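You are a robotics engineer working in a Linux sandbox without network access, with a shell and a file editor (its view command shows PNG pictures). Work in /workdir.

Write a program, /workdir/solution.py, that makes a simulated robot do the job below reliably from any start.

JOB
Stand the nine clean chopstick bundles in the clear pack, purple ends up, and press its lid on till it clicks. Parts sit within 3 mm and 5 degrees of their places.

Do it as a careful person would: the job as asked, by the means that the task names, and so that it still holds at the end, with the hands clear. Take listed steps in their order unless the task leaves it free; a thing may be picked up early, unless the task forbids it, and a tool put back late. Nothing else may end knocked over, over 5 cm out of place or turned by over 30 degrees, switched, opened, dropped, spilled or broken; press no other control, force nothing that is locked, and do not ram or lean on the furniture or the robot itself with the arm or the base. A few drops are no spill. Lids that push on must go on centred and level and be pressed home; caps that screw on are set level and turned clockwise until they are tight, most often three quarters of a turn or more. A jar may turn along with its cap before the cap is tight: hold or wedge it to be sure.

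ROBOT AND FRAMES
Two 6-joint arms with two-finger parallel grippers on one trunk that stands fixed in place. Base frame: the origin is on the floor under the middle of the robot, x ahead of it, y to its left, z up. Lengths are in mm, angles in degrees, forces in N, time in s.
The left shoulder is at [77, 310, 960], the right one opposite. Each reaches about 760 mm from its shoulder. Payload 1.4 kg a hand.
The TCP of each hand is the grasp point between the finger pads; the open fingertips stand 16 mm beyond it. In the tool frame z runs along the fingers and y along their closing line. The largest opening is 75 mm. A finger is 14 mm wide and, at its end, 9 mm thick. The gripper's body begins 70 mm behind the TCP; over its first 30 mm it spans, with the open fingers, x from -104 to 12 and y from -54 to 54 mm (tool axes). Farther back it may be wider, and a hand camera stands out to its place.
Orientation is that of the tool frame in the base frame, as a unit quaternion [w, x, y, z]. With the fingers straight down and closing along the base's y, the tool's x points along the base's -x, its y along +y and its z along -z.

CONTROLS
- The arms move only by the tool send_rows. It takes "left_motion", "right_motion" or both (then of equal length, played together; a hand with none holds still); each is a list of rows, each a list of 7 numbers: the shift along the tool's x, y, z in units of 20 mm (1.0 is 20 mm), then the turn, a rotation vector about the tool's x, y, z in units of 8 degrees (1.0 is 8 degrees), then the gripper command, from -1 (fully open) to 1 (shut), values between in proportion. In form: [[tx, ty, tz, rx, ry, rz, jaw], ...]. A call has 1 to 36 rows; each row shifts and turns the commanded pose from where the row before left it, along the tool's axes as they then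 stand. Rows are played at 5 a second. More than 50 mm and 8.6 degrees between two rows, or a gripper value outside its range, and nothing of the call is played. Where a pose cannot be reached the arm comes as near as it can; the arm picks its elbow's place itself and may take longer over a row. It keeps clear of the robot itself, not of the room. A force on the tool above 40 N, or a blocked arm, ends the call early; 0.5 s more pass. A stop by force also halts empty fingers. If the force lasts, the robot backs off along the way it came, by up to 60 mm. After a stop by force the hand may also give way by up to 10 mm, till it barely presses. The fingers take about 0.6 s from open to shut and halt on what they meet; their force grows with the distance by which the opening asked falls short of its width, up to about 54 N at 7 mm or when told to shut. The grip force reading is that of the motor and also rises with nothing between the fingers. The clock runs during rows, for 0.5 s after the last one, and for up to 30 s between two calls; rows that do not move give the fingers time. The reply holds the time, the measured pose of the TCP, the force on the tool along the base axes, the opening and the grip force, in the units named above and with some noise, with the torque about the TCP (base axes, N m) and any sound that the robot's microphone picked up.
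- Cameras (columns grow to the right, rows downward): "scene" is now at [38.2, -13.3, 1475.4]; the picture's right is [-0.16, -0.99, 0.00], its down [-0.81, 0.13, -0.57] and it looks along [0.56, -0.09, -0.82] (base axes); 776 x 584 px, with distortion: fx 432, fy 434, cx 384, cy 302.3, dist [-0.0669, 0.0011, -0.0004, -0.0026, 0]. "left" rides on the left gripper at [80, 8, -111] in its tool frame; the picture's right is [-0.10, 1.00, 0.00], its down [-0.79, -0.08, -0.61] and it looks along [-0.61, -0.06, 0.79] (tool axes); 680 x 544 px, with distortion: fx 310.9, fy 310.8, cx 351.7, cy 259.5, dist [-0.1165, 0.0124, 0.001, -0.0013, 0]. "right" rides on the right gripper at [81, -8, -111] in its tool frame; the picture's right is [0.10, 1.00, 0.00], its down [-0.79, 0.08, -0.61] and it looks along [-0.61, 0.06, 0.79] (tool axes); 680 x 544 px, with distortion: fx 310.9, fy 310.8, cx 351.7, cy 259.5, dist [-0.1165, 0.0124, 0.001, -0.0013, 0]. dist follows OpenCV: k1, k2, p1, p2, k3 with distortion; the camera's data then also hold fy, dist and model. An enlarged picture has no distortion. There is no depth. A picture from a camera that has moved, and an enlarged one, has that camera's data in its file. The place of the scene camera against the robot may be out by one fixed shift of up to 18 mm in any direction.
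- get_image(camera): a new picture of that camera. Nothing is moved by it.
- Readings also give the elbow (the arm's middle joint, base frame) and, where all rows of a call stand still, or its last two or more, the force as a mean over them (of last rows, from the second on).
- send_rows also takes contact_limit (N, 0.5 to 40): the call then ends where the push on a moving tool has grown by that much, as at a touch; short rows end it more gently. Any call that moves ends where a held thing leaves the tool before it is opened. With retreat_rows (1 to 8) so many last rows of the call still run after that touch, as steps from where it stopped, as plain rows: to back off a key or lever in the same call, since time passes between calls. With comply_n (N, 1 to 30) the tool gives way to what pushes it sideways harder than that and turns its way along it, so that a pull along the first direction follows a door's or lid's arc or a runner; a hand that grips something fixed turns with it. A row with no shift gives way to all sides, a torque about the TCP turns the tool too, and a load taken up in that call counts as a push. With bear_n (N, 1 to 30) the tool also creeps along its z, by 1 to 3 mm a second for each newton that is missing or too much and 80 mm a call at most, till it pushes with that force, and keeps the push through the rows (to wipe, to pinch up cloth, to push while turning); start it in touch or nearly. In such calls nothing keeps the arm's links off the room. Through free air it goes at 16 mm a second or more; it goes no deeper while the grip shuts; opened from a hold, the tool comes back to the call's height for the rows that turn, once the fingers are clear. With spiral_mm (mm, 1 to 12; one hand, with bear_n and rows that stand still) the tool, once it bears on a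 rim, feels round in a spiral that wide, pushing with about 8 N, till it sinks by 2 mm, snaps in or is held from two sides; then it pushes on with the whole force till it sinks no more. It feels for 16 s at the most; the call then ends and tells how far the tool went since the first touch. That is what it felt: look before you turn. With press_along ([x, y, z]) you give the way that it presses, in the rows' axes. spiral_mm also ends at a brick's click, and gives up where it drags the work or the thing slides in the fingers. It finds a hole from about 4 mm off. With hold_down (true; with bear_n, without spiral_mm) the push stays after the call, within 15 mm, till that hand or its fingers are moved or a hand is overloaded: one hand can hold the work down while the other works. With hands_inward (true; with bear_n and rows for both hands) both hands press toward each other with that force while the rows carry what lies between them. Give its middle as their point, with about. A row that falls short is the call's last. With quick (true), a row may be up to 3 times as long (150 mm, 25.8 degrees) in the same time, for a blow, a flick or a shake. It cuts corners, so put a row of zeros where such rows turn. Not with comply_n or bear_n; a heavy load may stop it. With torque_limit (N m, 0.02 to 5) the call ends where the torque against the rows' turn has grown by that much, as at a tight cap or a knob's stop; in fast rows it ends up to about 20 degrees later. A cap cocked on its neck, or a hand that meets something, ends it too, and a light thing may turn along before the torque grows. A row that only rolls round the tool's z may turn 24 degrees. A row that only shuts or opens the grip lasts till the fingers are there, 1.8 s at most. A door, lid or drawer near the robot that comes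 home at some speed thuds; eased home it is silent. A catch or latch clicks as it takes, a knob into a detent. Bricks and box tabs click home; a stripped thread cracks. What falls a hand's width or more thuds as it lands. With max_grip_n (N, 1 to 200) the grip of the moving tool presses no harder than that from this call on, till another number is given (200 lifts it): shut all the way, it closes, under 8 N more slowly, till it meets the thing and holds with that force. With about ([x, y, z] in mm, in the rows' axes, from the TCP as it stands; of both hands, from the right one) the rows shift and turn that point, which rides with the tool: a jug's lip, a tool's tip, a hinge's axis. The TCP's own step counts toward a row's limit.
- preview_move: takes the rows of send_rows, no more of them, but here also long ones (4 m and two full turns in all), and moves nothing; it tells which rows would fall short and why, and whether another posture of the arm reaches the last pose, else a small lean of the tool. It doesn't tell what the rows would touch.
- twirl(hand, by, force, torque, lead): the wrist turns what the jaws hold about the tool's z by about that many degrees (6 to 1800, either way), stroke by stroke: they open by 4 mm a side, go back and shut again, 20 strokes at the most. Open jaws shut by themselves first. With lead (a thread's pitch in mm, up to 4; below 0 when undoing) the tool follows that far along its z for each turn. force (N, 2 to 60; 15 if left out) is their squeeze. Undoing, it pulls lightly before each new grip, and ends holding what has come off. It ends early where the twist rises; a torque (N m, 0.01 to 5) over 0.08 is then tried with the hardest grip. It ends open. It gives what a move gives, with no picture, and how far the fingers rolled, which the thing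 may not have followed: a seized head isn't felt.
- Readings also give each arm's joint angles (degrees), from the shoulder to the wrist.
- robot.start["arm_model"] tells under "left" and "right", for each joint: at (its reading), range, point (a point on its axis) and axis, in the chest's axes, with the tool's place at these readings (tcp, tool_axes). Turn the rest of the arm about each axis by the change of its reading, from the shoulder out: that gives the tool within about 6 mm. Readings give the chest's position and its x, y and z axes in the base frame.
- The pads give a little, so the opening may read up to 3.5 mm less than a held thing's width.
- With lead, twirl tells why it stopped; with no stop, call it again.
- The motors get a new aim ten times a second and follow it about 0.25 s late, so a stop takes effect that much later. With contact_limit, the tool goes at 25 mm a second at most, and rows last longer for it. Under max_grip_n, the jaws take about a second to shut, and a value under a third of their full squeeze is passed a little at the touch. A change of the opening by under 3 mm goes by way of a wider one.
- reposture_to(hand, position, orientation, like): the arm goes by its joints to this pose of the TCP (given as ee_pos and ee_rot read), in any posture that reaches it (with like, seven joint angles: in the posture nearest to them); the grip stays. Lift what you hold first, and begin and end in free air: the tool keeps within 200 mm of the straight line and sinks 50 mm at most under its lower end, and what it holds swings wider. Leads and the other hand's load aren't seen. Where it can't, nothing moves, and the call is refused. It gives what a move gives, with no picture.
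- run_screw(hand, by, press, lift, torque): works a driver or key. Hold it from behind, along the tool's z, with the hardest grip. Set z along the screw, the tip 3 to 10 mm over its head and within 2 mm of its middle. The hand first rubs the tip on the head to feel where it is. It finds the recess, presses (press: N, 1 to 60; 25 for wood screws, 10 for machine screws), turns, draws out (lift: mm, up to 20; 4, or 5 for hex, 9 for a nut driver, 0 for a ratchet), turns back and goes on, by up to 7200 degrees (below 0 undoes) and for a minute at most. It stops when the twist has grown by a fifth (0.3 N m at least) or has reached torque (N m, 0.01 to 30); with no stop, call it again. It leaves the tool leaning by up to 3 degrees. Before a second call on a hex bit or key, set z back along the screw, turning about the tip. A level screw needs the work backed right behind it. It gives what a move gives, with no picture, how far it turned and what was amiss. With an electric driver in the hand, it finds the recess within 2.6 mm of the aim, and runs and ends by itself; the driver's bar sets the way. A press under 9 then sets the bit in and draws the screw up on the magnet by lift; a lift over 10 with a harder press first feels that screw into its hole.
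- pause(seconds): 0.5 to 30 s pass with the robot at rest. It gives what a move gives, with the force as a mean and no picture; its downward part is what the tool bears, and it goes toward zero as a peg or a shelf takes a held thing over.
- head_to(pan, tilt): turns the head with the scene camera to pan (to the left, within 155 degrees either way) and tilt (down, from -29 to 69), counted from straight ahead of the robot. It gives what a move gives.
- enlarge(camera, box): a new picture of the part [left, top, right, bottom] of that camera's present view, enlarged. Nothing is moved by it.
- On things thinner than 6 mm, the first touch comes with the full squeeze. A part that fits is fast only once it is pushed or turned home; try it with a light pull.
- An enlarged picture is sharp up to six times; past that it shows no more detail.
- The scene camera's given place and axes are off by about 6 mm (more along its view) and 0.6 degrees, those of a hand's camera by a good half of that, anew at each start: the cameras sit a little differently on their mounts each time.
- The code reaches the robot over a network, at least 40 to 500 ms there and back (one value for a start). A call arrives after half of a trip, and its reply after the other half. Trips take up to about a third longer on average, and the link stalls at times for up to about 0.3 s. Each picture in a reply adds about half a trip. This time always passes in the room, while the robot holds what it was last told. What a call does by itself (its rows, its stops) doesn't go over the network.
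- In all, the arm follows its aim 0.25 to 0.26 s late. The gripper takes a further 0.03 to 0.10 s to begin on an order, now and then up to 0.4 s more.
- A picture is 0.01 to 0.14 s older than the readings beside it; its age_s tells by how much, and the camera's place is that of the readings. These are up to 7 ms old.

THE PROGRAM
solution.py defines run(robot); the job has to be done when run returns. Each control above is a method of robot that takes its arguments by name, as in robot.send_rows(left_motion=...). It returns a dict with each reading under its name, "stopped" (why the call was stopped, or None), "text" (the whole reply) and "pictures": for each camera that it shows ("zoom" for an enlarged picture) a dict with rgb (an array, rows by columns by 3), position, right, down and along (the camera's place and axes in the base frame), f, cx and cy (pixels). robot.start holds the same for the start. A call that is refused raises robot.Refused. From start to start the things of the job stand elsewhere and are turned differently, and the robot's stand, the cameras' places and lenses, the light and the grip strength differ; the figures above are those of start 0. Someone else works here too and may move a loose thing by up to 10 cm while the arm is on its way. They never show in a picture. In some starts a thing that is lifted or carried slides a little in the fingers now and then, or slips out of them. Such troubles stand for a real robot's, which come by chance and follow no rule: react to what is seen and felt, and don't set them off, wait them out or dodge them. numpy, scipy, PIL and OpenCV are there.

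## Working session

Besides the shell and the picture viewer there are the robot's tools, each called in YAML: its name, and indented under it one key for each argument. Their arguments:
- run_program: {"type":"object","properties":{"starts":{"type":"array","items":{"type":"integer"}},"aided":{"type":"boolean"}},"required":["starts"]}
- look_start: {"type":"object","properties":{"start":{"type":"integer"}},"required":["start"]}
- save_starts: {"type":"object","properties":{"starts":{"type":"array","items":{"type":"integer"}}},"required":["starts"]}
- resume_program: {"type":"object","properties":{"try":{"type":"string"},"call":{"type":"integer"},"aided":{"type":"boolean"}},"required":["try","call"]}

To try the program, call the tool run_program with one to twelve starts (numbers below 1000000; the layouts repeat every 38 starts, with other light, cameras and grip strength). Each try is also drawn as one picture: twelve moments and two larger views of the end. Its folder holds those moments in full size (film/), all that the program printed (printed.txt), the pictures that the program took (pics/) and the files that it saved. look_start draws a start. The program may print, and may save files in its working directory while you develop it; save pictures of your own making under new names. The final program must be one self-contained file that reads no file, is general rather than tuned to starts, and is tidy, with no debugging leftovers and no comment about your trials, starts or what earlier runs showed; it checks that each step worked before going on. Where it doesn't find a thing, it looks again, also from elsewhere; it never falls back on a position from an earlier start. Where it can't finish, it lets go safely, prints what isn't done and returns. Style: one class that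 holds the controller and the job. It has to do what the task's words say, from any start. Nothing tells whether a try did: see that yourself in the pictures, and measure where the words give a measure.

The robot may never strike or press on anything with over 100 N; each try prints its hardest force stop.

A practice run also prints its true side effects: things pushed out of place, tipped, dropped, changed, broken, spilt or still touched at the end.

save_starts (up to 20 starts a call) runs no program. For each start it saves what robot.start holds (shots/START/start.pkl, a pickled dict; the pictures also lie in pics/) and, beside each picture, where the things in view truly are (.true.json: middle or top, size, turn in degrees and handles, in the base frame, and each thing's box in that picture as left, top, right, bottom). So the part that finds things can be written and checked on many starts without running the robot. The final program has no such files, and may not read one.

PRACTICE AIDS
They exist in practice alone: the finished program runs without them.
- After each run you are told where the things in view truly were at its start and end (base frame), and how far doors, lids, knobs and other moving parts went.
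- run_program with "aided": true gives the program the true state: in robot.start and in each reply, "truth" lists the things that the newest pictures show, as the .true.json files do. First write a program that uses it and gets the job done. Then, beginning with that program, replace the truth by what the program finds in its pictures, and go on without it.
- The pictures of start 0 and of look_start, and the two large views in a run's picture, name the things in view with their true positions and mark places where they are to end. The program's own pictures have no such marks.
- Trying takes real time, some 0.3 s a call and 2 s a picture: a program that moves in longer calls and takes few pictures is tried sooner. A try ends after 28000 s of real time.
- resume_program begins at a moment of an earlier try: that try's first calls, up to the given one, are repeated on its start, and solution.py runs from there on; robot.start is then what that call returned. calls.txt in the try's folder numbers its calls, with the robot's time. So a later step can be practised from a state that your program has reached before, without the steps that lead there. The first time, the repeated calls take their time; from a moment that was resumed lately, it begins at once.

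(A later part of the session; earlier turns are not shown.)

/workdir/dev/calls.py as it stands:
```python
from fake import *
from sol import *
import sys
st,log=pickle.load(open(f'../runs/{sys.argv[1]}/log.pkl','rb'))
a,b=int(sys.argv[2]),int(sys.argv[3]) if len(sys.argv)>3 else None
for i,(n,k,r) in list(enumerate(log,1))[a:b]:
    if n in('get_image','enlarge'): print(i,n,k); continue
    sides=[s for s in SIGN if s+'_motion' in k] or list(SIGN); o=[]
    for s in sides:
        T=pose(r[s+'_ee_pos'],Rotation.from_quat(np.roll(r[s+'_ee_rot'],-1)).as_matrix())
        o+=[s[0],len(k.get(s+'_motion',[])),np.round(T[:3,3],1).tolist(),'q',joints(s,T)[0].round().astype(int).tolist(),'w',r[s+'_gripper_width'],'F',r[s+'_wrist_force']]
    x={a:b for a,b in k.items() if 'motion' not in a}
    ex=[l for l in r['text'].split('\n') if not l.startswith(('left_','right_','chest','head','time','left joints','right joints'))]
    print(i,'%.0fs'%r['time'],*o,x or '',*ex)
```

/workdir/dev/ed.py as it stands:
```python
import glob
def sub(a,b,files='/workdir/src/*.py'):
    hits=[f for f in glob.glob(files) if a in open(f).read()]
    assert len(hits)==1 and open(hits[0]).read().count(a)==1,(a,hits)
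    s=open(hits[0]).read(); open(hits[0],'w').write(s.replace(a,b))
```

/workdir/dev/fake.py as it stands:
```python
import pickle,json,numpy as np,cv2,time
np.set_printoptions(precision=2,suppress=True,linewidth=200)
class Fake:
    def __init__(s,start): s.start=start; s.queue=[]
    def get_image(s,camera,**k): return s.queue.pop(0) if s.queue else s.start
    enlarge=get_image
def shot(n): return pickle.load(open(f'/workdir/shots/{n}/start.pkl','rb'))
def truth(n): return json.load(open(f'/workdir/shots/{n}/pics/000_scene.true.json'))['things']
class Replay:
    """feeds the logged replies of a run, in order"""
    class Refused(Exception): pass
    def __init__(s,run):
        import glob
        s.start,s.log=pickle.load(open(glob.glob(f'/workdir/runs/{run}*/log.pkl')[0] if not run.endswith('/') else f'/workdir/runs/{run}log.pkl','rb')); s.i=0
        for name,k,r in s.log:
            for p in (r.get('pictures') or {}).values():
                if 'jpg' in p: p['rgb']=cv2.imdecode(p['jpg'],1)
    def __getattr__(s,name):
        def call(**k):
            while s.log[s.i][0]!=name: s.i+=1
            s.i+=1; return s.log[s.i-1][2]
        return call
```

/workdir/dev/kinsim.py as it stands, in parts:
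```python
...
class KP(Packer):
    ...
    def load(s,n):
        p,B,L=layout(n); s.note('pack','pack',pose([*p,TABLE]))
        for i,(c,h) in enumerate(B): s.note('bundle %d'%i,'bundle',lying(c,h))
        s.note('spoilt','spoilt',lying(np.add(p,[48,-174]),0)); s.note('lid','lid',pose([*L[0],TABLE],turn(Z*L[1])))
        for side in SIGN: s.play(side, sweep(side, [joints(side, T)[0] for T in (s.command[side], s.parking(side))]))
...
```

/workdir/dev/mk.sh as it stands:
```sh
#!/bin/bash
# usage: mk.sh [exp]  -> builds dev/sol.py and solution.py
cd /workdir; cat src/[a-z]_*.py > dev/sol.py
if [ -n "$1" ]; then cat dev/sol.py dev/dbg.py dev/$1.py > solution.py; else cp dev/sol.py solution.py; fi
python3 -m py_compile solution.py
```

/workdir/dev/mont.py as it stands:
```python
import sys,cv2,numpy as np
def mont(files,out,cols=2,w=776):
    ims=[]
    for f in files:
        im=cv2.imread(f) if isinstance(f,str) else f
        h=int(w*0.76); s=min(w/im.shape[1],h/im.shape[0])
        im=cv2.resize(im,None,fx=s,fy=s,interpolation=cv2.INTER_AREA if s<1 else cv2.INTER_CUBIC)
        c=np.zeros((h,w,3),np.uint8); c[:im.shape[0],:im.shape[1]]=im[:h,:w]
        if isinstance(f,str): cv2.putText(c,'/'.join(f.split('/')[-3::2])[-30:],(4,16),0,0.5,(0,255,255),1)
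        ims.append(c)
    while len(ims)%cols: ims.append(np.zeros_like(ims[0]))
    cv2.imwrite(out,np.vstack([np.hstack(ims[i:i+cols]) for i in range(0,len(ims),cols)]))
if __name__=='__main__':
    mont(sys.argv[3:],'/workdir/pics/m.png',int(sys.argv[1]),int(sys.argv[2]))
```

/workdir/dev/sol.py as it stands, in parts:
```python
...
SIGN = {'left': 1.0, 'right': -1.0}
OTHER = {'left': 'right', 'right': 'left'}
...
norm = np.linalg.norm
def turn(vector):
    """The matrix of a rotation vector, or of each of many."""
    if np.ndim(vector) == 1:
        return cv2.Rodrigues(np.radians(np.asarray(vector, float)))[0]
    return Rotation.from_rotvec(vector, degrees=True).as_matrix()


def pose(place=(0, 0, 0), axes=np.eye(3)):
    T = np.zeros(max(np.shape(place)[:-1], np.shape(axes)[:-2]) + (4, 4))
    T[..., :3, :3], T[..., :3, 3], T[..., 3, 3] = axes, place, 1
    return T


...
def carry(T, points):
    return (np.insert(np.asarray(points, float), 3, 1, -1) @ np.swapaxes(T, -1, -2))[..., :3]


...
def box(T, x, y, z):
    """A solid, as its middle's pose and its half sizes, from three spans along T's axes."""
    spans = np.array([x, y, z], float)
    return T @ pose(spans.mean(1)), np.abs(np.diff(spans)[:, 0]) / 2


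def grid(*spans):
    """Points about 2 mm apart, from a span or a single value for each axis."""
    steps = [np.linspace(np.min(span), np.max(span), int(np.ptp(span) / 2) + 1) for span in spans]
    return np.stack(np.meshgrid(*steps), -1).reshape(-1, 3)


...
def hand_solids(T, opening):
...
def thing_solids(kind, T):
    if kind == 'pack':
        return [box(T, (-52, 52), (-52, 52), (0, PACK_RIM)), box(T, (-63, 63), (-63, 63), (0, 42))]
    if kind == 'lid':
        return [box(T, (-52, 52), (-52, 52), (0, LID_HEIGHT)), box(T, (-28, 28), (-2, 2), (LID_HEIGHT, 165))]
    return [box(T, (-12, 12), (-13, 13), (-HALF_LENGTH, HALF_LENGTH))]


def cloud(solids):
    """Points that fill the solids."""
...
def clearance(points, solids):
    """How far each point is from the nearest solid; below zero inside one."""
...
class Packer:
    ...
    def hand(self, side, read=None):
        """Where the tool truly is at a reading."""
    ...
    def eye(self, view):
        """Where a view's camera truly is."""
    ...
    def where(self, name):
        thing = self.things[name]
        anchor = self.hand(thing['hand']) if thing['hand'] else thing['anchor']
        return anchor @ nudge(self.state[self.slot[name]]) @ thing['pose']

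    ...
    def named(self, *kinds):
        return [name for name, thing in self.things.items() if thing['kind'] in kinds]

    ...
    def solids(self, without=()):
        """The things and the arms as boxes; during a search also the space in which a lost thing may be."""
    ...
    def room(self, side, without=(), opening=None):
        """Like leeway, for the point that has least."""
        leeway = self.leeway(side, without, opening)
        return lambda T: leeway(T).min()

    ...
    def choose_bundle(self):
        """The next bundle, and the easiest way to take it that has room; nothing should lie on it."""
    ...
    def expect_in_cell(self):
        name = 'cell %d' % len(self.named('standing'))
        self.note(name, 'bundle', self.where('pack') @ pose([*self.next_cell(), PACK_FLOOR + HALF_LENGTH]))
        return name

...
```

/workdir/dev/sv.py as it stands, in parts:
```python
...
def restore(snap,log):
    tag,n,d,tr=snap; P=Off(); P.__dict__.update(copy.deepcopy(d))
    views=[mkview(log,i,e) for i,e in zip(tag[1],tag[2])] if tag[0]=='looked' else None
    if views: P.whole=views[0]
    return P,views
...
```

```bash
cd /workdir/dev; export OMP_NUM_THREADS=1 OPENBLAS_NUM_THREADS=1; cat > stat.py <<'E'
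import sys,glob,pickle,re,numpy as np
for d in sorted(glob.glob('/workdir/runs/%s_*'%sys.argv[1])):
    try: st,log=pickle.load(open(d+'/log.pkl','rb'))
    except Exception: continue
    N=open(d+'/notes.txt').read().split('\n')
    ins=sorted({int(l.split()[0]) for l in N if "'scene'] bundle" in l and ' bo' in l and ' fo' in l})
    lid=[int(l.split()[0]) for l in N if "['scene'] lid" in l]
    F=[(round(float(np.linalg.norm(r[s+'_wrist_force']))),i+1) for i,(n,k,r) in enumerate(log) for s in('left','right') if s+'_motion' in k]
    print(d[-8:],'looks',len(ins),'lid',lid,'forces>6',[(i,f) for f,i in F if f>6 and i<len(log)-28],[(i+1,r['heard']) for i,(n,k,r) in enumerate(log) if r.get('heard')])
E
mv stat.py runstat.py; python3 runstat.py 031; awk '$1>=540 && $1<=634' ../runs/031_start155/notes.txt | cut -c1-200;  python3 calls.py 031_start155 556 634 | cut -c1-130
```

```text
start155 looks 11 lid [579, 591, 605, 622, 660, 686, 712, 738, 764, 790, 816, 842, 868, 894, 920] forces>6 [(586, 7), (602, 7)] []
start157 looks 10 lid [511, 558] forces>6 [] [(545, 'snap')]
start158 looks 10 lid [445, 485] forces>6 [] [(470, 'snap')]
start160 looks 9 lid [605, 643] forces>6 [] [(359, 'thud'), (633, 'snap')]
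start163 looks 9 lid [465, 509] forces>6 [] [(495, 'snap')]
start164 looks 10 lid [441, 476] forces>6 [] [(469, 'snap')]
start165 looks 10 lid [547, 594] forces>6 [] [(578, 'snap')]
start170 looks 9 lid [469, 515] forces>6 [] [(502, 'snap')]
start172 looks 10 lid [560, 607] forces>6 [(477, 7), (478, 11), (479, 9)] [(262, 'thud'), (360, 'thud'), (592, 'snap')]
start177 looks 10 lid [554, 596] forces>6 [(292, 7), (293, 11), (294, 9)] [(129, 'thud'), (499, 'thud'), (586, 'snap')]
start184 looks 9 lid [467, 481, 529] forces>6 [] [(519, 'snap')]
start186 looks 9 lid [484, 523] forces>6 [(417, 9), (418, 13), (420, 7), (421, 9), (422, 8)] [(511, 'snap')]
548 measure ['right'] lid fa6 ne9 ta5 moved [-0.2  1.  -0.   0.   0.   0.2]
551 measure ['right'] lid ta9 moved [ 0.6 -2.5 -0.6  0.   0.  -0.7]
559 measure ['right', 'scene'] lid ne9 ta8 moved [-2.   1.6 -4.5  0.6  0.9  0. ]
579 measure ['scene'] lid co9 ne9 ta8 moved [-0.6  0.3 -0.1  0.1 -0.1  0.1]
591 measure ['scene'] lid co9 ne9 ta8 moved [ 0.5  1.  -0.3  0.   0.   0.1]
605 measure ['scene'] lid co9 ne9 ta8 moved [-0.2  1.1 -0.4 -0.1  0.2  0. ]
622 measure ['scene'] lid co9 ne9 ta8 moved [-0.5 -0.2  0.  -0.1 -0.   0.1]
634 >>> Setback: no hand reaches over the lid.
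557 1503s r 15 [562.6, -124.1, 1173.9] q [3, 20, 80, -6, 62, -3] w 2.8 F [0.6, 0.7, -0.4] 
558 get_image {'camera': 'right'}
559 enlarge {'camera': 'scene', 'box': [313, 49, 529, 212]}
560 1509s r 13 [477.6, -5.5, 1194.2] q [17, 20, 77, -7, 73, -3] w 2.8 F [-1.5, -0.8, -1.5] 
561 1511s r 2 [479.6, -4.5, 1189.3] q [17, 21, 76, -6, 73, -3] w 2.8 F [-0.9, -0.5, -0.4] 
562 1512s r 2 [481.5, -3.4, 1187.7] q [17, 21, 76, -7, 73, -3] w 2.8 F [-0.3, 0.9, 0.3] 
563 1513s r 2 [481.3, -2.6, 1184.6] q [17, 22, 77, -8, 74, -3] w 2.8 F [0.8, 0.6, -0.2] 
564 1515s r 2 [481.3, -2.5, 1170.9] q [17, 22, 79, -9, 74, -3] w 2.8 F [-1.6, -0.7, -1.2] 
565 1516s r 2 [481.8, -2.6, 1171.4] q [17, 22, 79, -9, 74, -3] w 2.8 F [0.0, -0.1, -0.1] 
566 1517s r 2 [482.5, -2.7, 1168.2] q [17, 22, 80, -10, 74, -3] w 2.8 F [0.2, -0.2, -0.8] 
567 1519s r 2 [482.5, -2.4, 1158.5] q [17, 22, 82, -11, 74, -4] w 2.8 F [0.8, -0.1, 0.0] 
568 1520s r 2 [482.9, -1.9, 1155.1] q [17, 22, 83, -14, 73, -3] w 2.8 F [0.6, -0.2, 0.4] 
569 1521s r 2 [482.9, -1.8, 1148.9] q [17, 22, 84, -15, 73, -3] w 2.8 F [0.7, -0.1, -0.6] 
570 1523s r 2 [481.7, -2.2, 1140.1] q [17, 22, 86, -15, 74, -4] w 2.8 F [0.3, 0.5, -0.7] 
571 1525s r 7 [480.5, -1.7, 1124.0] q [17, 22, 90, -21, 73, -3] w 2.8 F [0.7, -0.8, -0.3] 
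572 1527s r 7 [480.9, -1.8, 1107.2] q [17, 22, 93, -26, 73, -3] w 2.8 F [0.8, -0.4, -0.3] 
573 1530s r 7 [480.8, -2.0, 1089.5] q [17, 23, 96, -28, 73, -3] w 2.8 F [-0.2, 0.2, 0.8] 
574 1531s r 2 [481.7, -2.6, 1083.2] q [17, 24, 97, -29, 73, -4] w 2.8 F [-0.7, -1.0, 0.6] 
575 1532s r 2 [480.4, -1.1, 1077.9] q [18, 24, 97, -30, 73, -4] w 2.8 F [-0.1, 1.0, 0.6] 
576 1534s r 2 [481.8, -1.0, 1073.2] q [17, 25, 98, -31, 73, -3] w 2.8 F [0.6, 0.0, 0.2] 
577 1535s r 2 [481.6, -1.3, 1069.0] q [17, 25, 99, -32, 73, -3] w 2.8 F [0.2, 0.5, 0.9] 
578 1537s r 2 [482.0, -1.6, 1062.9] q [17, 25, 99, -33, 73, -3] w 2.8 F [0.7, -0.9, 0.5] 
579 enlarge {'camera': 'scene', 'box': [257, 154, 434, 287]}
580 1539s r 2 [481.6, -0.8, 1058.2] q [17, 26, 100, -35, 73, -3] w 2.8 F [0.1, -0.5, 0.6] 
581 1540s r 2 [482.6, -0.7, 1053.2] q [17, 26, 100, -35, 73, -3] w 2.8 F [-0.1, 0.1, 0.4] 
582 1542s r 2 [483.0, -0.6, 1049.4] q [17, 27, 101, -37, 73, -3] w 2.8 F [0.5, -0.3, 1.7] 
583 1543s r 2 [482.1, -0.5, 1049.7] q [18, 27, 101, -38, 73, -2] w 2.8 F [0.7, -1.2, 3.6] 
584 1544s r 2 [481.8, -0.8, 1049.6] q [17, 27, 101, -39, 73, -3] w 2.8 F [0.6, -0.2, 4.1] 
585 1545s r 2 [481.0, -0.7, 1049.7] q [18, 27, 102, -39, 73, -2] w 2.8 F [1.1, 0.4, 5.4] 
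586 1547s r 2 [479.5, -1.4, 1049.6] q [17, 26, 102, -40, 73, -3] w 2.9 F [1.0, 0.4, 7.4] 
587 1548s r 3 [480.5, 0.3, 1044.8] q [18, 27, 102, -37, 73, -3] w 2.9 F [-0.4, 0.3, 0.2] 
588 1551s r 7 [483.0, -0.2, 1070.7] q [18, 25, 97, -29, 73, -3] w 2.9 F [0.7, -0.4, -1.4] 
589 1552s r 2 [484.6, 0.4, 1073.0] q [18, 25, 97, -30, 73, -4] w 2.9 F [1.0, 0.3, -0.9] 
590 1554s r 2 [483.0, -1.2, 1066.8] q [17, 25, 98, -31, 73, -4] w 2.9 F [2.4, 0.1, 0.5] 
591 enlarge {'camera': 'scene', 'box': [257, 151, 435, 285]}
592 1556s r 2 [482.0, -0.9, 1065.2] q [18, 25, 99, -33, 73, -4] w 2.9 F [2.3, 0.9, -0.2] 
593 1557s r 2 [481.7, -1.5, 1062.8] q [17, 25, 100, -34, 73, -3] w 2.9 F [1.1, -0.3, 0.6] 
594 1559s r 2 [480.6, -0.9, 1060.1] q [18, 25, 100, -34, 73, -4] w 2.9 F [-0.4, 0.1, -0.1] 
595 1560s r 2 [481.0, -1.3, 1057.8] q [17, 25, 101, -35, 73, -3] w 2.9 F [0.3, -0.3, 0.4] 
596 1561s r 2 [481.9, -1.5, 1052.9] q [17, 26, 101, -36, 73, -3] w 2.9 F [0.2, -1.4, -0.3] 
597 1563s r 2 [481.3, -1.1, 1049.9] q [17, 26, 102, -37, 73, -3] w 2.9 F [-1.4, -1.2, 0.9] 
598 1564s r 2 [481.5, -1.6, 1049.8] q [17, 26, 102, -37, 73, -3] w 2.9 F [1.0, 0.3, 2.6] 
599 1565s r 2 [481.2, -1.3, 1049.5] q [17, 26, 102, -38, 73, -3] w 2.9 F [0.2, -0.8, 3.9] 
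600 1567s r 2 [481.6, -1.4, 1049.3] q [17, 26, 102, -38, 73, -2] w 2.9 F [0.5, -1.2, 4.1] 
601 1568s r 2 [481.1, -1.6, 1049.2] q [17, 26, 102, -39, 73, -2] w 2.9 F [0.1, -0.6, 4.3] 
602 1569s r 2 [481.5, -1.8, 1048.8] q [17, 27, 102, -39, 73, -2] w 2.9 F [0.2, 0.5, 7.2] 
603 1571s r 3 [481.6, -1.9, 1049.8] q [17, 26, 102, -39, 73, -3] w 2.9 F [-1.2, -0.1, 3.6] 
604 1573s r 7 [484.7, -1.4, 1064.0] q [17, 26, 97, -30, 74, -3] w 2.9 F [0.2, 0.3, -0.6] 
605 enlarge {'camera': 'scene', 'box': [256, 153, 435, 287]}
606 1575s r 2 [486.0, -1.1, 1065.8] q [17, 26, 97, -31, 73, -3] w 2.9 F [0.7, 0.4, -0.4] 
607 1577s r 2 [484.8, -1.3, 1061.6] q [17, 26, 98, -32, 73, -3] w 2.9 F [0.5, 0.8, -0.2] 
608 1578s r 2 [484.0, -0.8, 1060.2] q [17, 26, 99, -33, 73, -3] w 2.9 F [0.8, 0.0, 0.1] 
609 1580s r 2 [482.9, -0.8, 1057.8] q [17, 26, 100, -35, 73, -3] w 2.9 F [0.3, -0.2, 0.3] 
610 1581s r 2 [481.4, -1.2, 1053.9] q [17, 26, 101, -36, 73, -3] w 2.9 F [0.3, -0.1, 0.0] 
611 1582s r 2 [481.3, -1.4, 1052.9] q [17, 26, 101, -37, 73, -3] w 2.9 F [-0.2, 0.0, 0.2] 
612 1584s r 2 [482.0, -1.1, 1050.0] q [17, 26, 101, -38, 73, -3] w 2.9 F [-0.5, -0.4, 0.9] 
613 1585s r 2 [481.8, -1.6, 1050.0] q [17, 26, 102, -39, 73, -2] w 2.9 F [-0.6, 0.3, 2.4] 
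614 1586s r 2 [481.1, -1.2, 1049.9] q [17, 26, 102, -40, 73, -2] w 2.9 F [-0.4, 0.2, 4.2] 
615 1587s r 2 [480.7, -1.0, 1049.8] q [17, 26, 102, -40, 73, -2] w 2.9 F [0.8, 1.7, 5.5] 
616 1589s r 2 [481.6, -2.1, 1049.3] q [17, 26, 102, -40, 73, -2] w 2.9 F [0.0, 0.1, 5.1] 
617 1590s r 3 [481.3, -0.3, 1050.0] q [18, 26, 102, -39, 73, -2] w 2.9 F [-0.8, -1.4, 1.3] 
618 1593s r 7 [482.7, -0.9, 1069.3] q [17, 25, 98, -31, 73, -2] w 2.9 F [1.5, 0.6, -1.5] 
619 1594s r 2 [482.9, -0.4, 1069.0] q [18, 25, 98, -31, 73, -3] w 2.9 F [1.1, 0.2, -1.1] 
620 1595s r 2 [482.9, -1.1, 1068.5] q [17, 25, 99, -33, 73, -3] w 2.9 F [1.3, 0.8, -0.5] 
621 1597s r 2 [480.7, -1.6, 1063.3] q [17, 25, 100, -34, 73, -3] w 2.9 F [0.3, 0.5, 0.0] 
622 enlarge {'camera': 'scene', 'box': [258, 154, 434, 287]}
623 1599s r 2 [480.2, -0.8, 1062.0] q [18, 25, 100, -35, 73, -3] w 2.9 F [0.0, 0.4, -0.2] 
624 1600s r 2 [479.3, -1.0, 1059.8] q [18, 25, 101, -36, 73, -3] w 2.9 F [-0.3, 0.2, 0.6] 
625 1602s r 2 [478.5, -0.6, 1058.5] q [18, 25, 101, -36, 73, -3] w 2.9 F [0.5, 0.2, -0.2] 
626 1603s r 2 [479.0, -1.1, 1052.8] q [18, 25, 101, -36, 73, -3] w 2.9 F [-0.4, 0.1, 0.0] 
627 1604s r 2 [479.3, -0.1, 1047.3] q [18, 26, 102, -36, 73, -3] w 2.9 F [-0.6, 0.4, 0.4] 
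628 1606s r 2 [480.4, -0.4, 1042.9] q [18, 27, 102, -37, 73, -3] w 2.9 F [0.2, 0.1, 0.4] 
629 1607s r 2 [480.4, 0.2, 1037.0] q [18, 27, 103, -38, 73, -3] w 2.9 F [0.2, 0.0, 0.3] 
630 1608s r 2 [480.0, -0.7, 1032.4] q [18, 27, 103, -40, 73, -3] w 2.9 F [-0.7, 0.0, 0.0] 
631 1610s r 2 [480.3, 0.2, 1028.6] q [18, 28, 104, -41, 72, -3] w 2.9 F [-0.7, 0.5, 0.4] 
632 1612s r 3 [480.4, 0.4, 1029.1] q [18, 28, 104, -41, 73, -3] w 34.0 F [-0.4, 0.8, 0.2] 
633 1613s r 3 [480.7, -15.7, 1064.8] q [16, 24, 100, -32, 75, -3] w 34.0 F [-0.3, 0.1, -1.4] 
634 1619s r 27 [245.7, -490.6, 1032.9] q [-46, -9, 101, 68, 4, -11] w 34.0 F [0.3, -0.3, 0.5] 
```

```bash
cd /workdir/dev; export OMP_NUM_THREADS=1 OPENBLAS_NUM_THREADS=1; python3 calls.py 031_start177 284 298 | cut -c1-130; awk '$1>=150 && $1<=310' ../runs/031_start177/notes.txt | cut -c1-150;  python3 calls.py 031_start186 404 428 | cut -c1-130; awk '$1>=395 && $1<=420' ../runs/031_start186/notes.txt | cut -c1-150; python3 mont.py 2 700 ../runs/031_start177/o_289.jpg ../runs/031_start177/o_288.jpg 2>&1 | tail -1; ls ../runs/031_start177/o_2[89]*
```

```text
285 681s l 26 [257.8, 484.0, 1030.8] q [43, -8, 100, 68, -2, 9] w 44.9 F [0.1, 0.3, -0.3] 
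286 enlarge {'camera': 'scene', 'box': [388, 206, 517, 304]}
287 683s l 3 [258.2, 484.4, 1032.3] q [43, -8, 100, 68, -2, 9] w 38.0 F [0.1, -0.1, 0.3] 
288 687s l 17 [484.5, 142.9, 822.3] q [-20, 46, 75, 49, 3, -19] w 38.0 F [-1.5, 1.0, 0.4] 
289 get_image {'camera': 'left'}
290 690s l 4 [488.1, 140.1, 794.2] q [-20, 49, 77, 44, 3, -19] w 38.0 F [0.6, 0.6, 0.0] 
291 691s l 1 [486.2, 140.1, 786.5] q [-20, 50, 77, 43, 3, -19] w 38.0 F [0.4, 0.6, 0.6] 
292 692s l 4 [486.5, 139.4, 770.1] q [-20, 51, 78, 40, 4, -19] w 38.0 F [-0.6, -0.5, 7.2] 
293 693s l 1 [486.5, 140.3, 769.7] q [-20, 51, 79, 40, 4, -19] w 38.0 F [-1.1, -0.1, 10.6] 
294 694s l 3 [486.9, 139.9, 769.3] q [-20, 51, 79, 39, 4, -19] w 24.7 F [-0.7, 1.3, 8.9] 
295 696s l 4 [476.5, 143.1, 800.3] q [-20, 48, 77, 47, 4, -19] w 24.7 F [-1.8, 1.1, -1.9] 
296 701s l 15 [504.8, 76.3, 917.0] q [-12, 42, 74, 38, -51, 11] w 24.7 F [-0.1, 0.7, 0.1] 
297 enlarge {'camera': 'scene', 'box': [219, 262, 348, 360]}
298 707s r 22 [544.3, 0.7, 989.5] q [25, 30, 82, 16, 12, 49] w 59.8 F [-0.1, 0.4, 1.0] 
151 measure ['right'] ck:9|2:|4:|5:999|6:|7:999|8:99|id:995
153 measure ['right'] ck:9|2:0|4:|5:99|6:|7:9|8:999|id:995
155 measure ['right'] ck:9|2:5|4:|5:|6:|7:|8:|id:994
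156 measure ['scene', 'left', 'left', 'left', 'left', 'right', 'right', 'right', 'right'] bundle 0 ba9 cu8 si5 moved [-7.   0.   0.1 -0.4  0.1 -2.8]
156     lid lid [190.1  -9.3  -0.4] z [ -1.   0. 100.]
156     bundle 0 bundle [-50.  103.4  13.3] z [-99. -16.  -0.]
156     bundle 9 spoilt [  49.1 -170.2   12.2] z [-100.    0.    0.]
156 surveyed 7 + 2
159 measure ['right'] ck:9|2:609|4:9|5:|6:99|7:|8:|id:796|0:9
171 measure ['left', 'scene'] bundle 0 ba8 cu5 to6 moved [ 0.2 -0.1 -3.5  0.1  0.3 -0. ]
171 measure ['left', 'scene'] bundle 0 ba8 cu9 to5 moved [-2.1 -0.  -3.9  0.   1.8 -0. ]
181 measure ['left', 'scene'] bundle 0 ba8 bo9 cu6 fo9 moved [ 1.8 -0.9 -0.5  0.1 -0.9 -0.2]
202 measure ['right'] ck:|2:99|4:9|5:|6:599|7:|8:|id:995
214 measure ['left', 'scene'] bundle 6 ba3 cu9 moved [ 0.1  0.1 -1.6  0.1  0.  -0.1]
214 measure ['left', 'scene'] bundle 6 ba6 cu9 to8 moved [-1.9  0.1 -1.5  2.3  1.  -2.2]
224 measure ['left', 'scene'] bundle 6 ba8 bo9 cu6 fo9 to7 moved [ 1.9 -0.1  2.3 -1.4 -1.2  0.1]
246 measure ['right'] ck:|2:|4:|5:99|7:989|8:99|id:775
258 measure ['left', 'scene'] bundle 5 ba7 cu8 moved [ 0.6 -0.1 -0.4  0.8 -0.8  0.2]
268 measure ['left', 'scene'] bundle 5 ba7 bo9 cu9 fo9 to9 moved [-1.4  4.5 -0.6 -0.1  0.7 -0.1]
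289 measure ['left'] ck:|2:99|4:0|7:|8:|id:999
299 measure ['right', 'scene'] bundle 2 ba9 cu9 moved [ 0.4  0.   1.9  0.  -0.3 -0. ]
309 measure ['left', 'scene'] bundle 2 ba8 bo4 cu6 to8 moved [-2.   4.1 -1.5  0.5 -1.   0. ]
405 997s l 2 [358.4, -91.9, 1094.6] q [-37, 10, 100, -3, -54, 10] w 24.1 F [0.9, 0.1, -0.4] 
406 1000s l 9 [357.5, -92.2, 1074.6] q [-38, 11, 104, -8, -54, 10] w 24.1 F [1.2, -0.2, 0.4] 
407 1002s l 7 [357.0, -92.3, 1024.1] q [-38, 14, 112, -20, -54, 10] w 24.1 F [0.4, -0.5, 0.2] 
408 1004s l 6 [355.8, -92.1, 1007.7] q [-38, 15, 115, -24, -54, 10] w 24.1 F [0.8, 0.0, 0.1] 
409 1005s l 3 [355.7, -92.1, 1007.2] q [-38, 16, 115, -24, -54, 10] w 45.2 F [0.8, 0.0, 0.0] 
410 1006s l 3 [355.0, -64.3, 1042.5] q [-34, 9, 114, -14, -57, 12] w 45.2 F [0.3, 0.0, -0.5] 
411 1012s l 25 [259.2, 470.1, 1025.2] q [43, -8, 101, 70, -5, 7] w 45.2 F [0.3, -0.8, -0.3] 
412 enlarge {'camera': 'scene', 'box': [358, 246, 487, 344]}
413 1016s r 3 [251.6, -476.1, 1026.0] q [-44, -8, 101, 70, 3, -4] w 37.9 F [0.2, 0.1, 0.3] 
414 1020s r 16 [494.9, -217.6, 820.3] q [7, 46, 76, 50, 5, 15] w 37.9 F [-0.8, 0.0, 0.0] 
415 get_image {'camera': 'right'}
416 1023s r 4 [503.9, -213.2, 799.0] q [7, 49, 76, 45, 6, 16] w 37.9 F [-1.7, -1.2, 3.5] 
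417 1024s r 1 [504.0, -212.4, 797.2] q [7, 49, 77, 44, 6, 16] w 37.8 F [-0.9, -1.9, 8.6] 
418 1025s r 1 [504.0, -212.1, 796.0] q [7, 49, 77, 44, 7, 16] w 37.6 F [-0.9, -2.9, 12.2] 
419 1026s r 1 [491.5, -218.8, 764.1] q [7, 52, 78, 43, 5, 16] w 37.7 F [1.1, -0.4, -1.1] 
420 1027s r 2 [485.2, -219.4, 757.5] q [8, 53, 79, 43, 4, 16] w 37.7 F [-1.8, 0.0, 6.4] 
421 1028s r 1 [485.6, -219.0, 757.6] q [8, 53, 79, 43, 4, 16] w 38.0 F [-4.8, -1.6, 7.9] 
422 1029s r 3 [486.6, -221.2, 756.9] q [7, 53, 79, 42, 4, 16] w 25.2 F [-2.8, -1.0, 7.9] 
423 1031s r 4 [495.2, -217.2, 795.0] q [7, 49, 77, 47, 5, 16] w 25.1 F [-0.4, 0.6, -0.9] 
424 1046s r 31 [418.8, 60.6, 918.1] q [42, 37, 73, 42, 1, 31] w 25.1 F [0.2, -0.2, 0.2] 
425 enlarge {'camera': 'scene', 'box': [221, 164, 354, 264]}
426 1051s l 18 [513.6, 155.4, 979.0] q [2, 41, 76, 38, -74, -11] w 60.0 F [0.1, -0.1, 0.3] 
427 get_image {'camera': 'left'}
428 1055s l 6 [522.5, 97.6, 965.1] q [-5, 42, 81, 14, -72, -28] w 60.0 F [0.4, -0.1, -0.8] 
395 measure ['left', 'scene'] bundle 8 ba7 bo9 cu6 fo9 to9 moved [-1.8  3.7  0.5  2.   1.  -0.2]
415 measure ['right'] ck:|2:799|id:896
AttributeError: 'NoneType' object has no attribute 'shape'
../runs/031_start177/o_289.jpg
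../runs/031_start177/o_297.jpg
../runs/031_start177/o_299.jpg
```

```bash
cd /workdir/dev; python3 mont.py 3 660 ../runs/031_start177/o_289.jpg ../runs/031_start186/o_415.jpg ../runs/031_start186/o_029.jpg ../runs/031_start177/o_299.jpg ../runs/031_start186/o_425.jpg ../runs/031_start177/o_309.jpg 2>&1 | tail -1 ; ls ../runs/031_start186/o_0[0-3]*;  awk '$1<=32' ../runs/031_start186/notes.txt | cut -c1-150
```

```text
AttributeError: 'NoneType' object has no attribute 'shape'
../runs/031_start186/o_005.jpg
../runs/031_start186/o_006.jpg
../runs/031_start186/o_007.jpg
../runs/031_start186/o_008.jpg
../runs/031_start186/o_009.jpg
../runs/031_start186/o_012.jpg
../runs/031_start186/o_014.jpg
../runs/031_start186/o_016.jpg
../runs/031_start186/o_018.jpg
../runs/031_start186/o_022.jpg
../runs/031_start186/o_024.jpg
../runs/031_start186/o_026.jpg
../runs/031_start186/o_028.jpg
../runs/031_start186/o_032.jpg
../runs/031_start186/o_039.jpg
5 measure ['scene'] pack gr9 moved [-2.8 -3.1  0.   0.   0.  -0.1]
8 measure ['scene', 'scene', 'scene'] ck:9|0:999|1:999|2:899|3:99|4:999|5:999|6:999|7:999|8:999|9:195
12 measure ['left'] ck:9|0:999|1:799|2:999|3:99|4:999|5:599|6:2|7:999|8:9
14 measure ['left'] ck:9|0:999|1:99|2:999|3:99|4:|5:989|6:|7:699|8:
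16 measure ['left'] ck:9|0:999|1:989|2:9|3:|4:9|5:999|6:|7:|8:9
18 measure ['left'] ck:9|0:99|1:9|2:95|3:|4:9|5:99|6:2|7:|8:9
22 measure ['right'] ck:9|0:89|1:999|2:899|3:9|4:99|5:99|6:999|7:9|8:999
24 measure ['right'] ck:9|0:99|1:9|2:999|3:|4:999|5:|6:699|7:|8:999
26 measure ['right'] ck:9|0:|1:|2:999|3:9|4:99|5:|6:998|7:6|8:98
28 measure ['right'] ck:9|0:9|1:9|2:999|3:9|4:|5:99|6:|7:7|8:
29 measure ['scene', 'left', 'left', 'left', 'left', 'right', 'right', 'right', 'right'] lid co9 fa9 ne9 ta6 moved [-0.8  1.6 -0.1 -0.1 -0.   0.2]
29     lid lid [165.4 -16.6  -0.2] z [ -0.  -0. 100.]
29     bundle 9 spoilt [  49.3 -170.6   12.3] z [-100.   -0.    0.]
29 surveyed 9 + 0
32 measure ['left'] ck:|0:99|1:998|2:|3:|4:|5:9|6:|7:|8:|id:997
```

```bash
cd /workdir/dev; python3 mont.py 2 900 ../runs/031_start177/o_289.jpg ../runs/031_start186/o_415.jpg ../runs/031_start177/o_299.jpg  ../runs/031_start177/o_309.jpg 2>&1 | tail -1
```

```text
(no output)
```

View /workdir/pics/m.png

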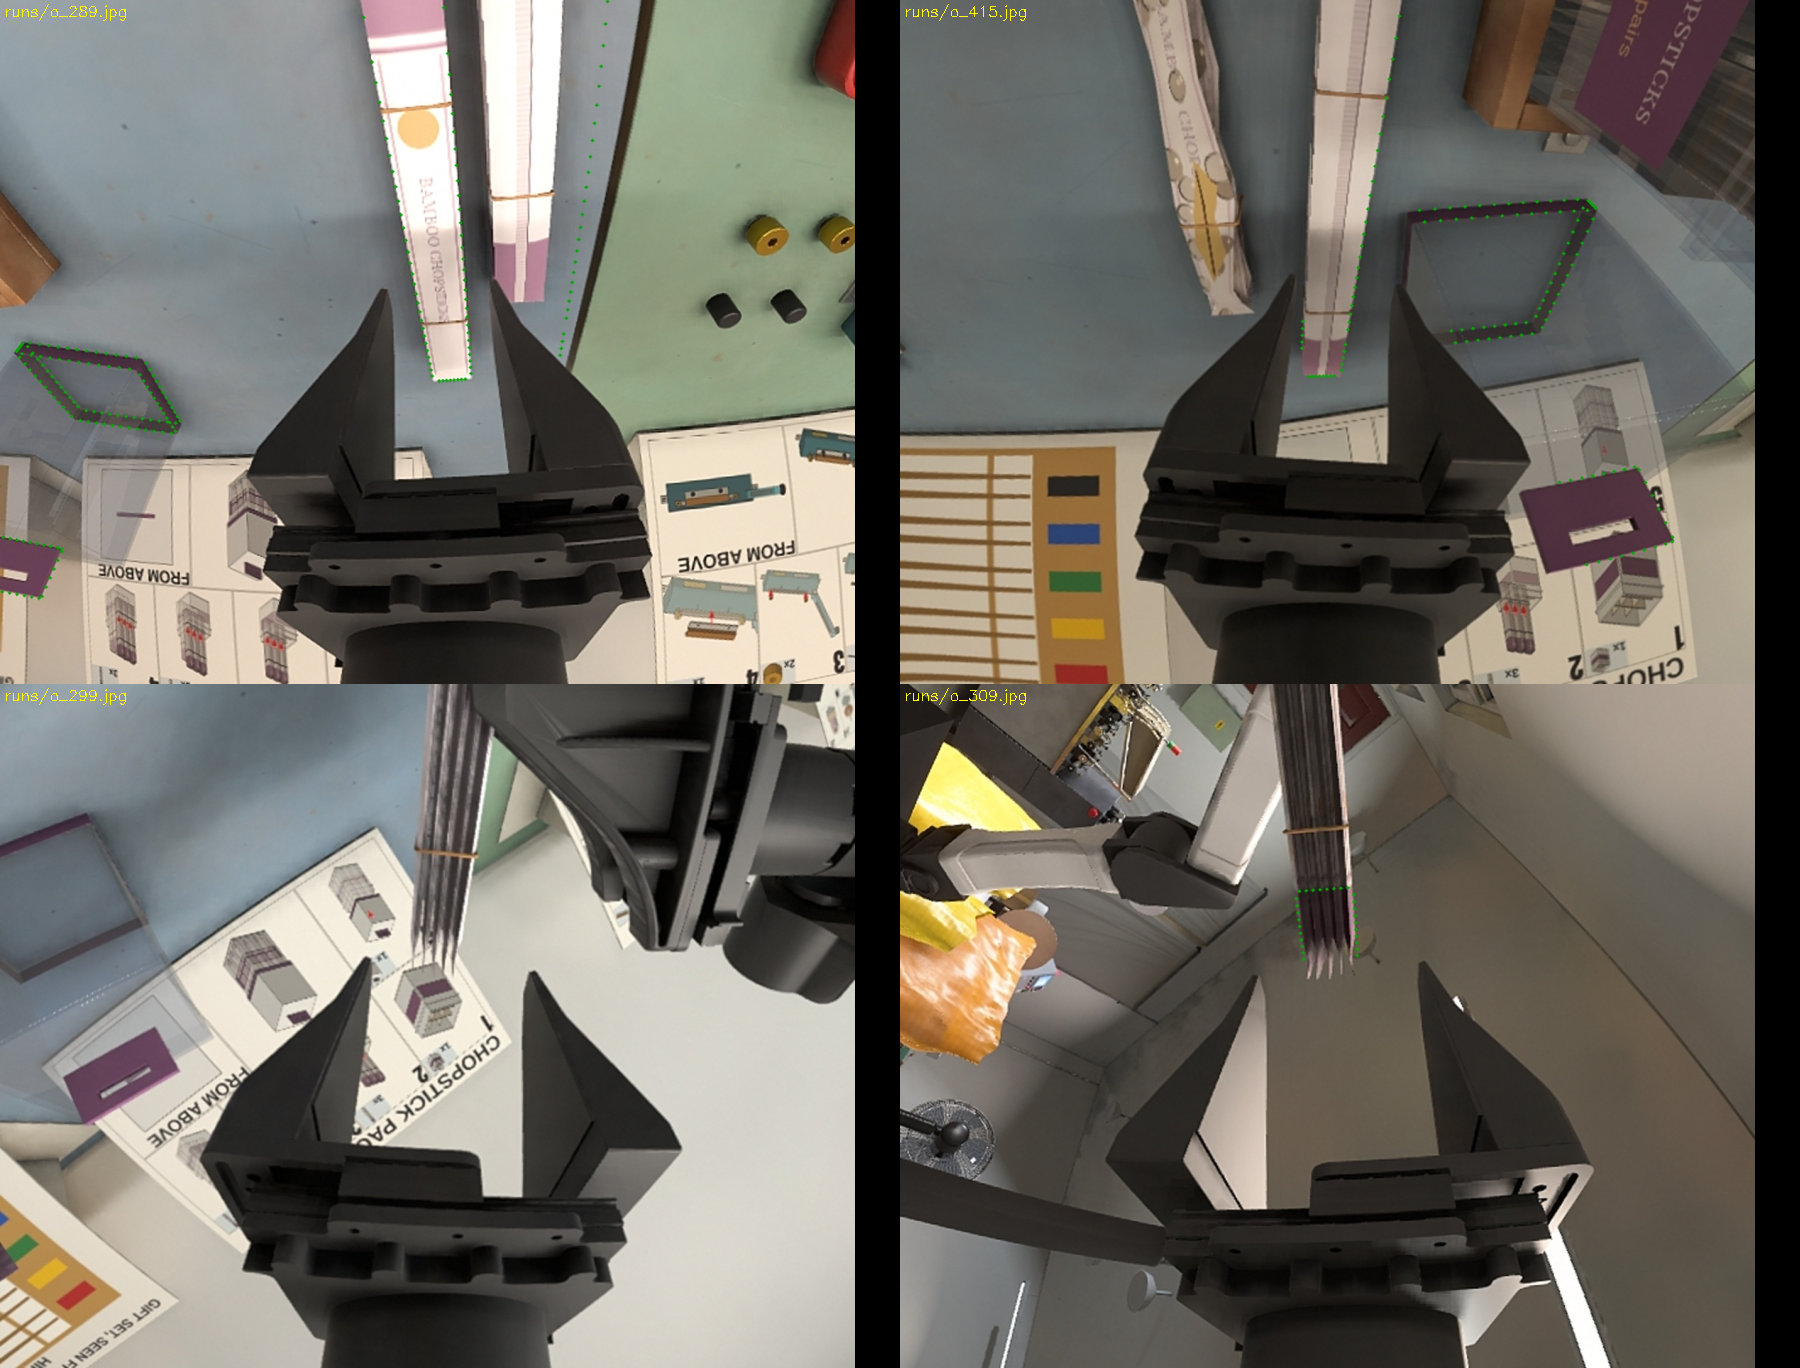

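```bash
cd /workdir/dev; export OMP_NUM_THREADS=1 OPENBLAS_NUM_THREADS=1; cat > cb.py <<'E'
from sv import *
def rd(r,s): return pose(r[s+'_ee_pos'],Rotation.from_quat(np.roll(r[s+'_ee_rot'],-1)).as_matrix())
def prep(run,i,keep):
    st,log,snaps=load(run); P,_=restore(snaps[i],log)
    for n in P.named('bundle'):
        if n not in keep: del P.things[n]
    while len(P.named('standing'))<9-len(keep): P.things[P.expect_in_cell()]['kind']='standing'
    return P,log
if __name__=='__main__':
  for run,i,keep,calls in (('031_start186',1,['bundle 2'],(416,417,418,419,420)),('031_start172',5,['bundle 2'],(476,477,478))):
    P,log=prep(run,i,keep); t=time.time()
    name,side,grip,out,opening=P.choose_bundle(); T=P.where(name)@grip
    print(run,side,opening,grip[:3,3].round(),T[:3,3].round(),'z',T[:3,2].round(2),'y',T[:3,1].round(2),'room',P.room(side,[OTHER[side],*P.named('bundle','spoilt')],opening)(T),time.time()-t)
    for c in calls:
        H=P.hand(side,rd(log[c-1][2],side)); 
        print(c,H[:3,3].round(),H[:3,2].round(2),[round(float(clearance(cloud([s]),thing_solids('lid',P.where('lid'))).min()),1) for s in hand_solids(H,38)],'pack',round(float(clearance(cloud(hand_solids(H,38)),P.solids(without=['lid',*SIGN,'bundle 2'])).min()),1))
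E
python3 cb.py
```

```text
031_start186 right 37.5 [8. 1. 0.] [ 503. -208.  760.] z [ 0.18  0.11 -0.98] y [0.05 0.99 0.12] room 7.533140659332275 1.6103618144989014
416 [ 512. -206.  805.] [ 0.21  0.12 -0.97] [10.0, 39.8, 47.0, 8.0, 7.8, 10.9, 55.4, 58.0, 61.8] pack 26.9
417 [ 512. -205.  803.] [ 0.21  0.13 -0.97] [8.9, 38.5, 46.2, 7.0, 7.0, 10.5, 54.3, 57.2, 61.3] pack 26.1
418 [ 512. -204.  802.] [ 0.21  0.14 -0.97] [8.1, 37.7, 45.8, 6.7, 6.8, 10.5, 54.0, 56.9, 61.2] pack 25.5
419 [ 500. -211.  769.] [ 0.16  0.1  -0.98] [10.1, 20.6, 44.8, 15.2, 14.4, 14.8, 62.4, 64.6, 67.8] pack 8.6
420 [ 494. -211.  763.] [ 0.14  0.09 -0.99] [10.6, 18.1, 47.2, 15.3, 14.2, 14.0, 63.1, 64.9, 67.5] pack 5.6
031_start172 right 64.5 [  8.  -1. -99.] [ 385. -224.  760.] z [-0.08 -0.09 -0.99] y [ 0.68  0.72 -0.12] room 11.17580707459797 1.8835976123809814
476 [ 385. -223.  786.] [-0.08 -0.09 -0.99] [179.2, 191.2, 250.9, 243.2, 226.1, 201.8, 283.8, 270.8, 252.1] pack 8.8
477 [ 387. -223.  770.] [-0.08 -0.09 -0.99] [178.3, 188.4, 248.5, 241.8, 224.8, 200.9, 282.4, 269.7, 251.3] pack 0.5
478 [ 387. -223.  769.] [-0.08 -0.09 -0.99] [178.2, 188.3, 248.5, 241.6, 224.7, 200.7, 282.2, 269.5, 251.1] pack 0.5
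```

```bash
cd /workdir/dev; export OMP_NUM_THREADS=1 OPENBLAS_NUM_THREADS=1; python3 - <<'E'
from ed import sub
sub("for back, thick, span in ((10, 10, (-4, 16)), (32, 13, (-30, -4)), (70, 16, (-70, -30))):","for back, thick, span in ((10, 10, (-4, 16)), (38, 13, (-38, -4)), (70, 24, (-72, -38))):")
sub('''in the bundle's frame, way out, opening."""''','''in the bundle's frame, way out, twist."""''')
sub('''                    choices += [(costs[i], side, grips[i], out, 37.5 + 0.6 * abs(twists[i]))
                                for i in np.flatnonzero(margins > 4)]
''','''                    choices += [(costs[i], side, grips[i], out, twists[i]) for i in np.flatnonzero(margins > 4)]
''')
sub('''        for (wanted, between, widest), name in itertools.product(
                ((14, 3, 38), (7, 2, 38), (7, 2, 75), (2, 0, 75), (2, -4, 75)), names):
            T, others = self.where(name), [box(pose(), (0, 1), (0, 1), (0, 1))]
            others += [solid for other in loose if other != name for solid in thing_solids('bundle', self.where(other))]
            if clearance(carry(pose(Z * 20) @ T, grid(0, 0, (-115, 115))), others).min() < between:
                continue
            for side, grip, out, opening in grips(name):
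                tools = pose(np.outer((0, 30, 60), out)) @ T @ grip
                if opening <= widest and all(clearance(carry(tool, fingers(opening)), others).min() > between
                                             and room(side, opening)(tool) > wanted for tool in tools):
                    return name, side, grip, out, opening
''','''        for (wanted, between, width, may_twist), name in itertools.product(PICKING, names):
            T, solids = self.where(name), self.solids(without=[name, *SIGN])
            axis, others = carry(T, grid(0, 0, (-115, 115))), solids[:1]
            others += [solid for other in loose if other != name for solid in thing_solids('bundle', self.where(other))]
            for side, grip, out, twist in grips(name) if clearance(axis + Z * 20, others).min() > between else ():
                tools, opening = pose(np.outer((0, 30, 60), out)) @ T @ grip, width + 0.6 * abs(twist)
                swing = pose(tools[0, :3, 3], turn(out * twist)) @ pose(-tools[0, :3, 3])
                if (not twist or may_twist and clearance(carry(swing, axis), solids).min() > 13 + between) and all(
                        clearance(carry(tool, fingers(opening)), others).min() > between
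                        and room(side, opening)(tool) > wanted for tool in tools):
                    return name, side, grip, out, opening
''')
sub('''X, Y, Z = np.eye(3)
''','''# Ever lower demands on a pick: the hand's room, the gap to other bundles, the opening, whether it may twist the bundle.
PICKING = [(14, 3, 37.5, False), (7, 2, 37.5, False), (6, 0, 34, False), (7, 2, 37.5, True),
           (2, -3, 34, False), (2, -4, 35, True)]
X, Y, Z = np.eye(3)
''')
sub("range(-180, 180, 20), range(50, 91, 5)):","range(-180, 180, 20), range(35, 91, 5)):")
E
cd ..; dev/mk.sh exp_h; cd dev; python3 cb.py; cat kinlid.py
```

```text
031_start186 right 37.5 [  8.   0. -80.] [ 423. -203.  760.] z [ 0.34 -0.02 -0.94] y [ 0.05  1.   -0.  ] room 8.832550048828125 2.647260904312134
416 [ 512. -206.  805.] [ 0.21  0.12 -0.97] [10.0, 39.8, 47.0, 8.0, 7.8, 3.9, 55.4, 58.0, 63.0] pack 26.9
417 [ 512. -205.  803.] [ 0.21  0.13 -0.97] [8.9, 38.5, 46.2, 7.0, 7.0, 3.8, 54.3, 57.2, 62.6] pack 26.1
418 [ 512. -204.  802.] [ 0.21  0.14 -0.97] [8.1, 37.7, 45.8, 6.7, 6.8, 3.7, 54.0, 56.9, 62.5] pack 25.5
419 [ 500. -211.  769.] [ 0.16  0.1  -0.98] [10.1, 20.6, 44.8, 15.2, 15.0, 7.7, 62.4, 65.0, 68.6] pack 8.6
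420 [ 494. -211.  763.] [ 0.14  0.09 -0.99] [10.6, 18.1, 47.2, 15.3, 14.6, 6.7, 63.1, 65.1, 68.2] pack 5.6
031_start172 right 34.0 [ 8.  0. 20.] [ 505. -222.  760.] z [ 0.17  0.   -0.98] y [-0.03  1.   -0.  ] room 15.343792643630195 1.9477052688598633
476 [ 385. -223.  786.] [-0.08 -0.09 -0.99] [179.2, 191.2, 250.9, 243.2, 222.2, 194.3, 283.8, 267.4, 251.9] pack 8.8
477 [ 387. -223.  770.] [-0.08 -0.09 -0.99] [178.3, 188.4, 248.5, 241.8, 221.0, 193.3, 282.4, 266.3, 251.0] pack 0.5
478 [ 387. -223.  769.] [-0.08 -0.09 -0.99] [178.2, 188.3, 248.5, 241.6, 220.8, 193.2, 282.2, 266.1, 250.9] pack 0.5
from kinsim import *
def one(n):
    R=Kin(n); P=KP(R); P.load(n); P.choose_filler(); s=SIGN[P.filler]; t=time.time(); o=[n,layout(n)[0],P.filler[0],P.closing_dips(),'yaw',layout(n)[2][1]]
    for b in P.named('bundle'): del P.things[b]
    for i,c in enumerate(itertools.product((31,0,-31),repeat=2)): P.note('cell %d'%i,'standing',P.where('pack')@pose([*c,132]))
    low=0; P.look_at_lid=lambda:0; g0=P.lid_grip
    def lg():
        r=g0(); o.append('%s dip%d op%d'%(r[0][0],np.degrees(np.arcsin(-r[1][2,2])),r[3])); R.thing=56 if r[3]==75 else 4; return r
    P.lid_grip=lg
    try:
        for k in range(3):
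            P.pick_lid()
            if P.things['lid']['ready']: break
            P.move_lid(); o.append((P.where('lid')[:2,3]-P.where('pack')[:2,3]).round())
        P.put_lid_on(); o.append('on'); low=R.low
        try: P.press_lid()
        except RuntimeError as e: o.append(str(e)[-8:])
    except RuntimeError as e: o+=['TROUBLE',e]
    print(*o,'low %d way %.2f risk %.1f'%(low,P.way/1e3,P.risk/1e3),'%.0fs'%(time.time()-t),flush=True)
if __name__=='__main__':
    import sys
    from multiprocessing import Pool
    Pool(2).map(one,list(map(int,sys.argv[1:])) or range(38),1)
```

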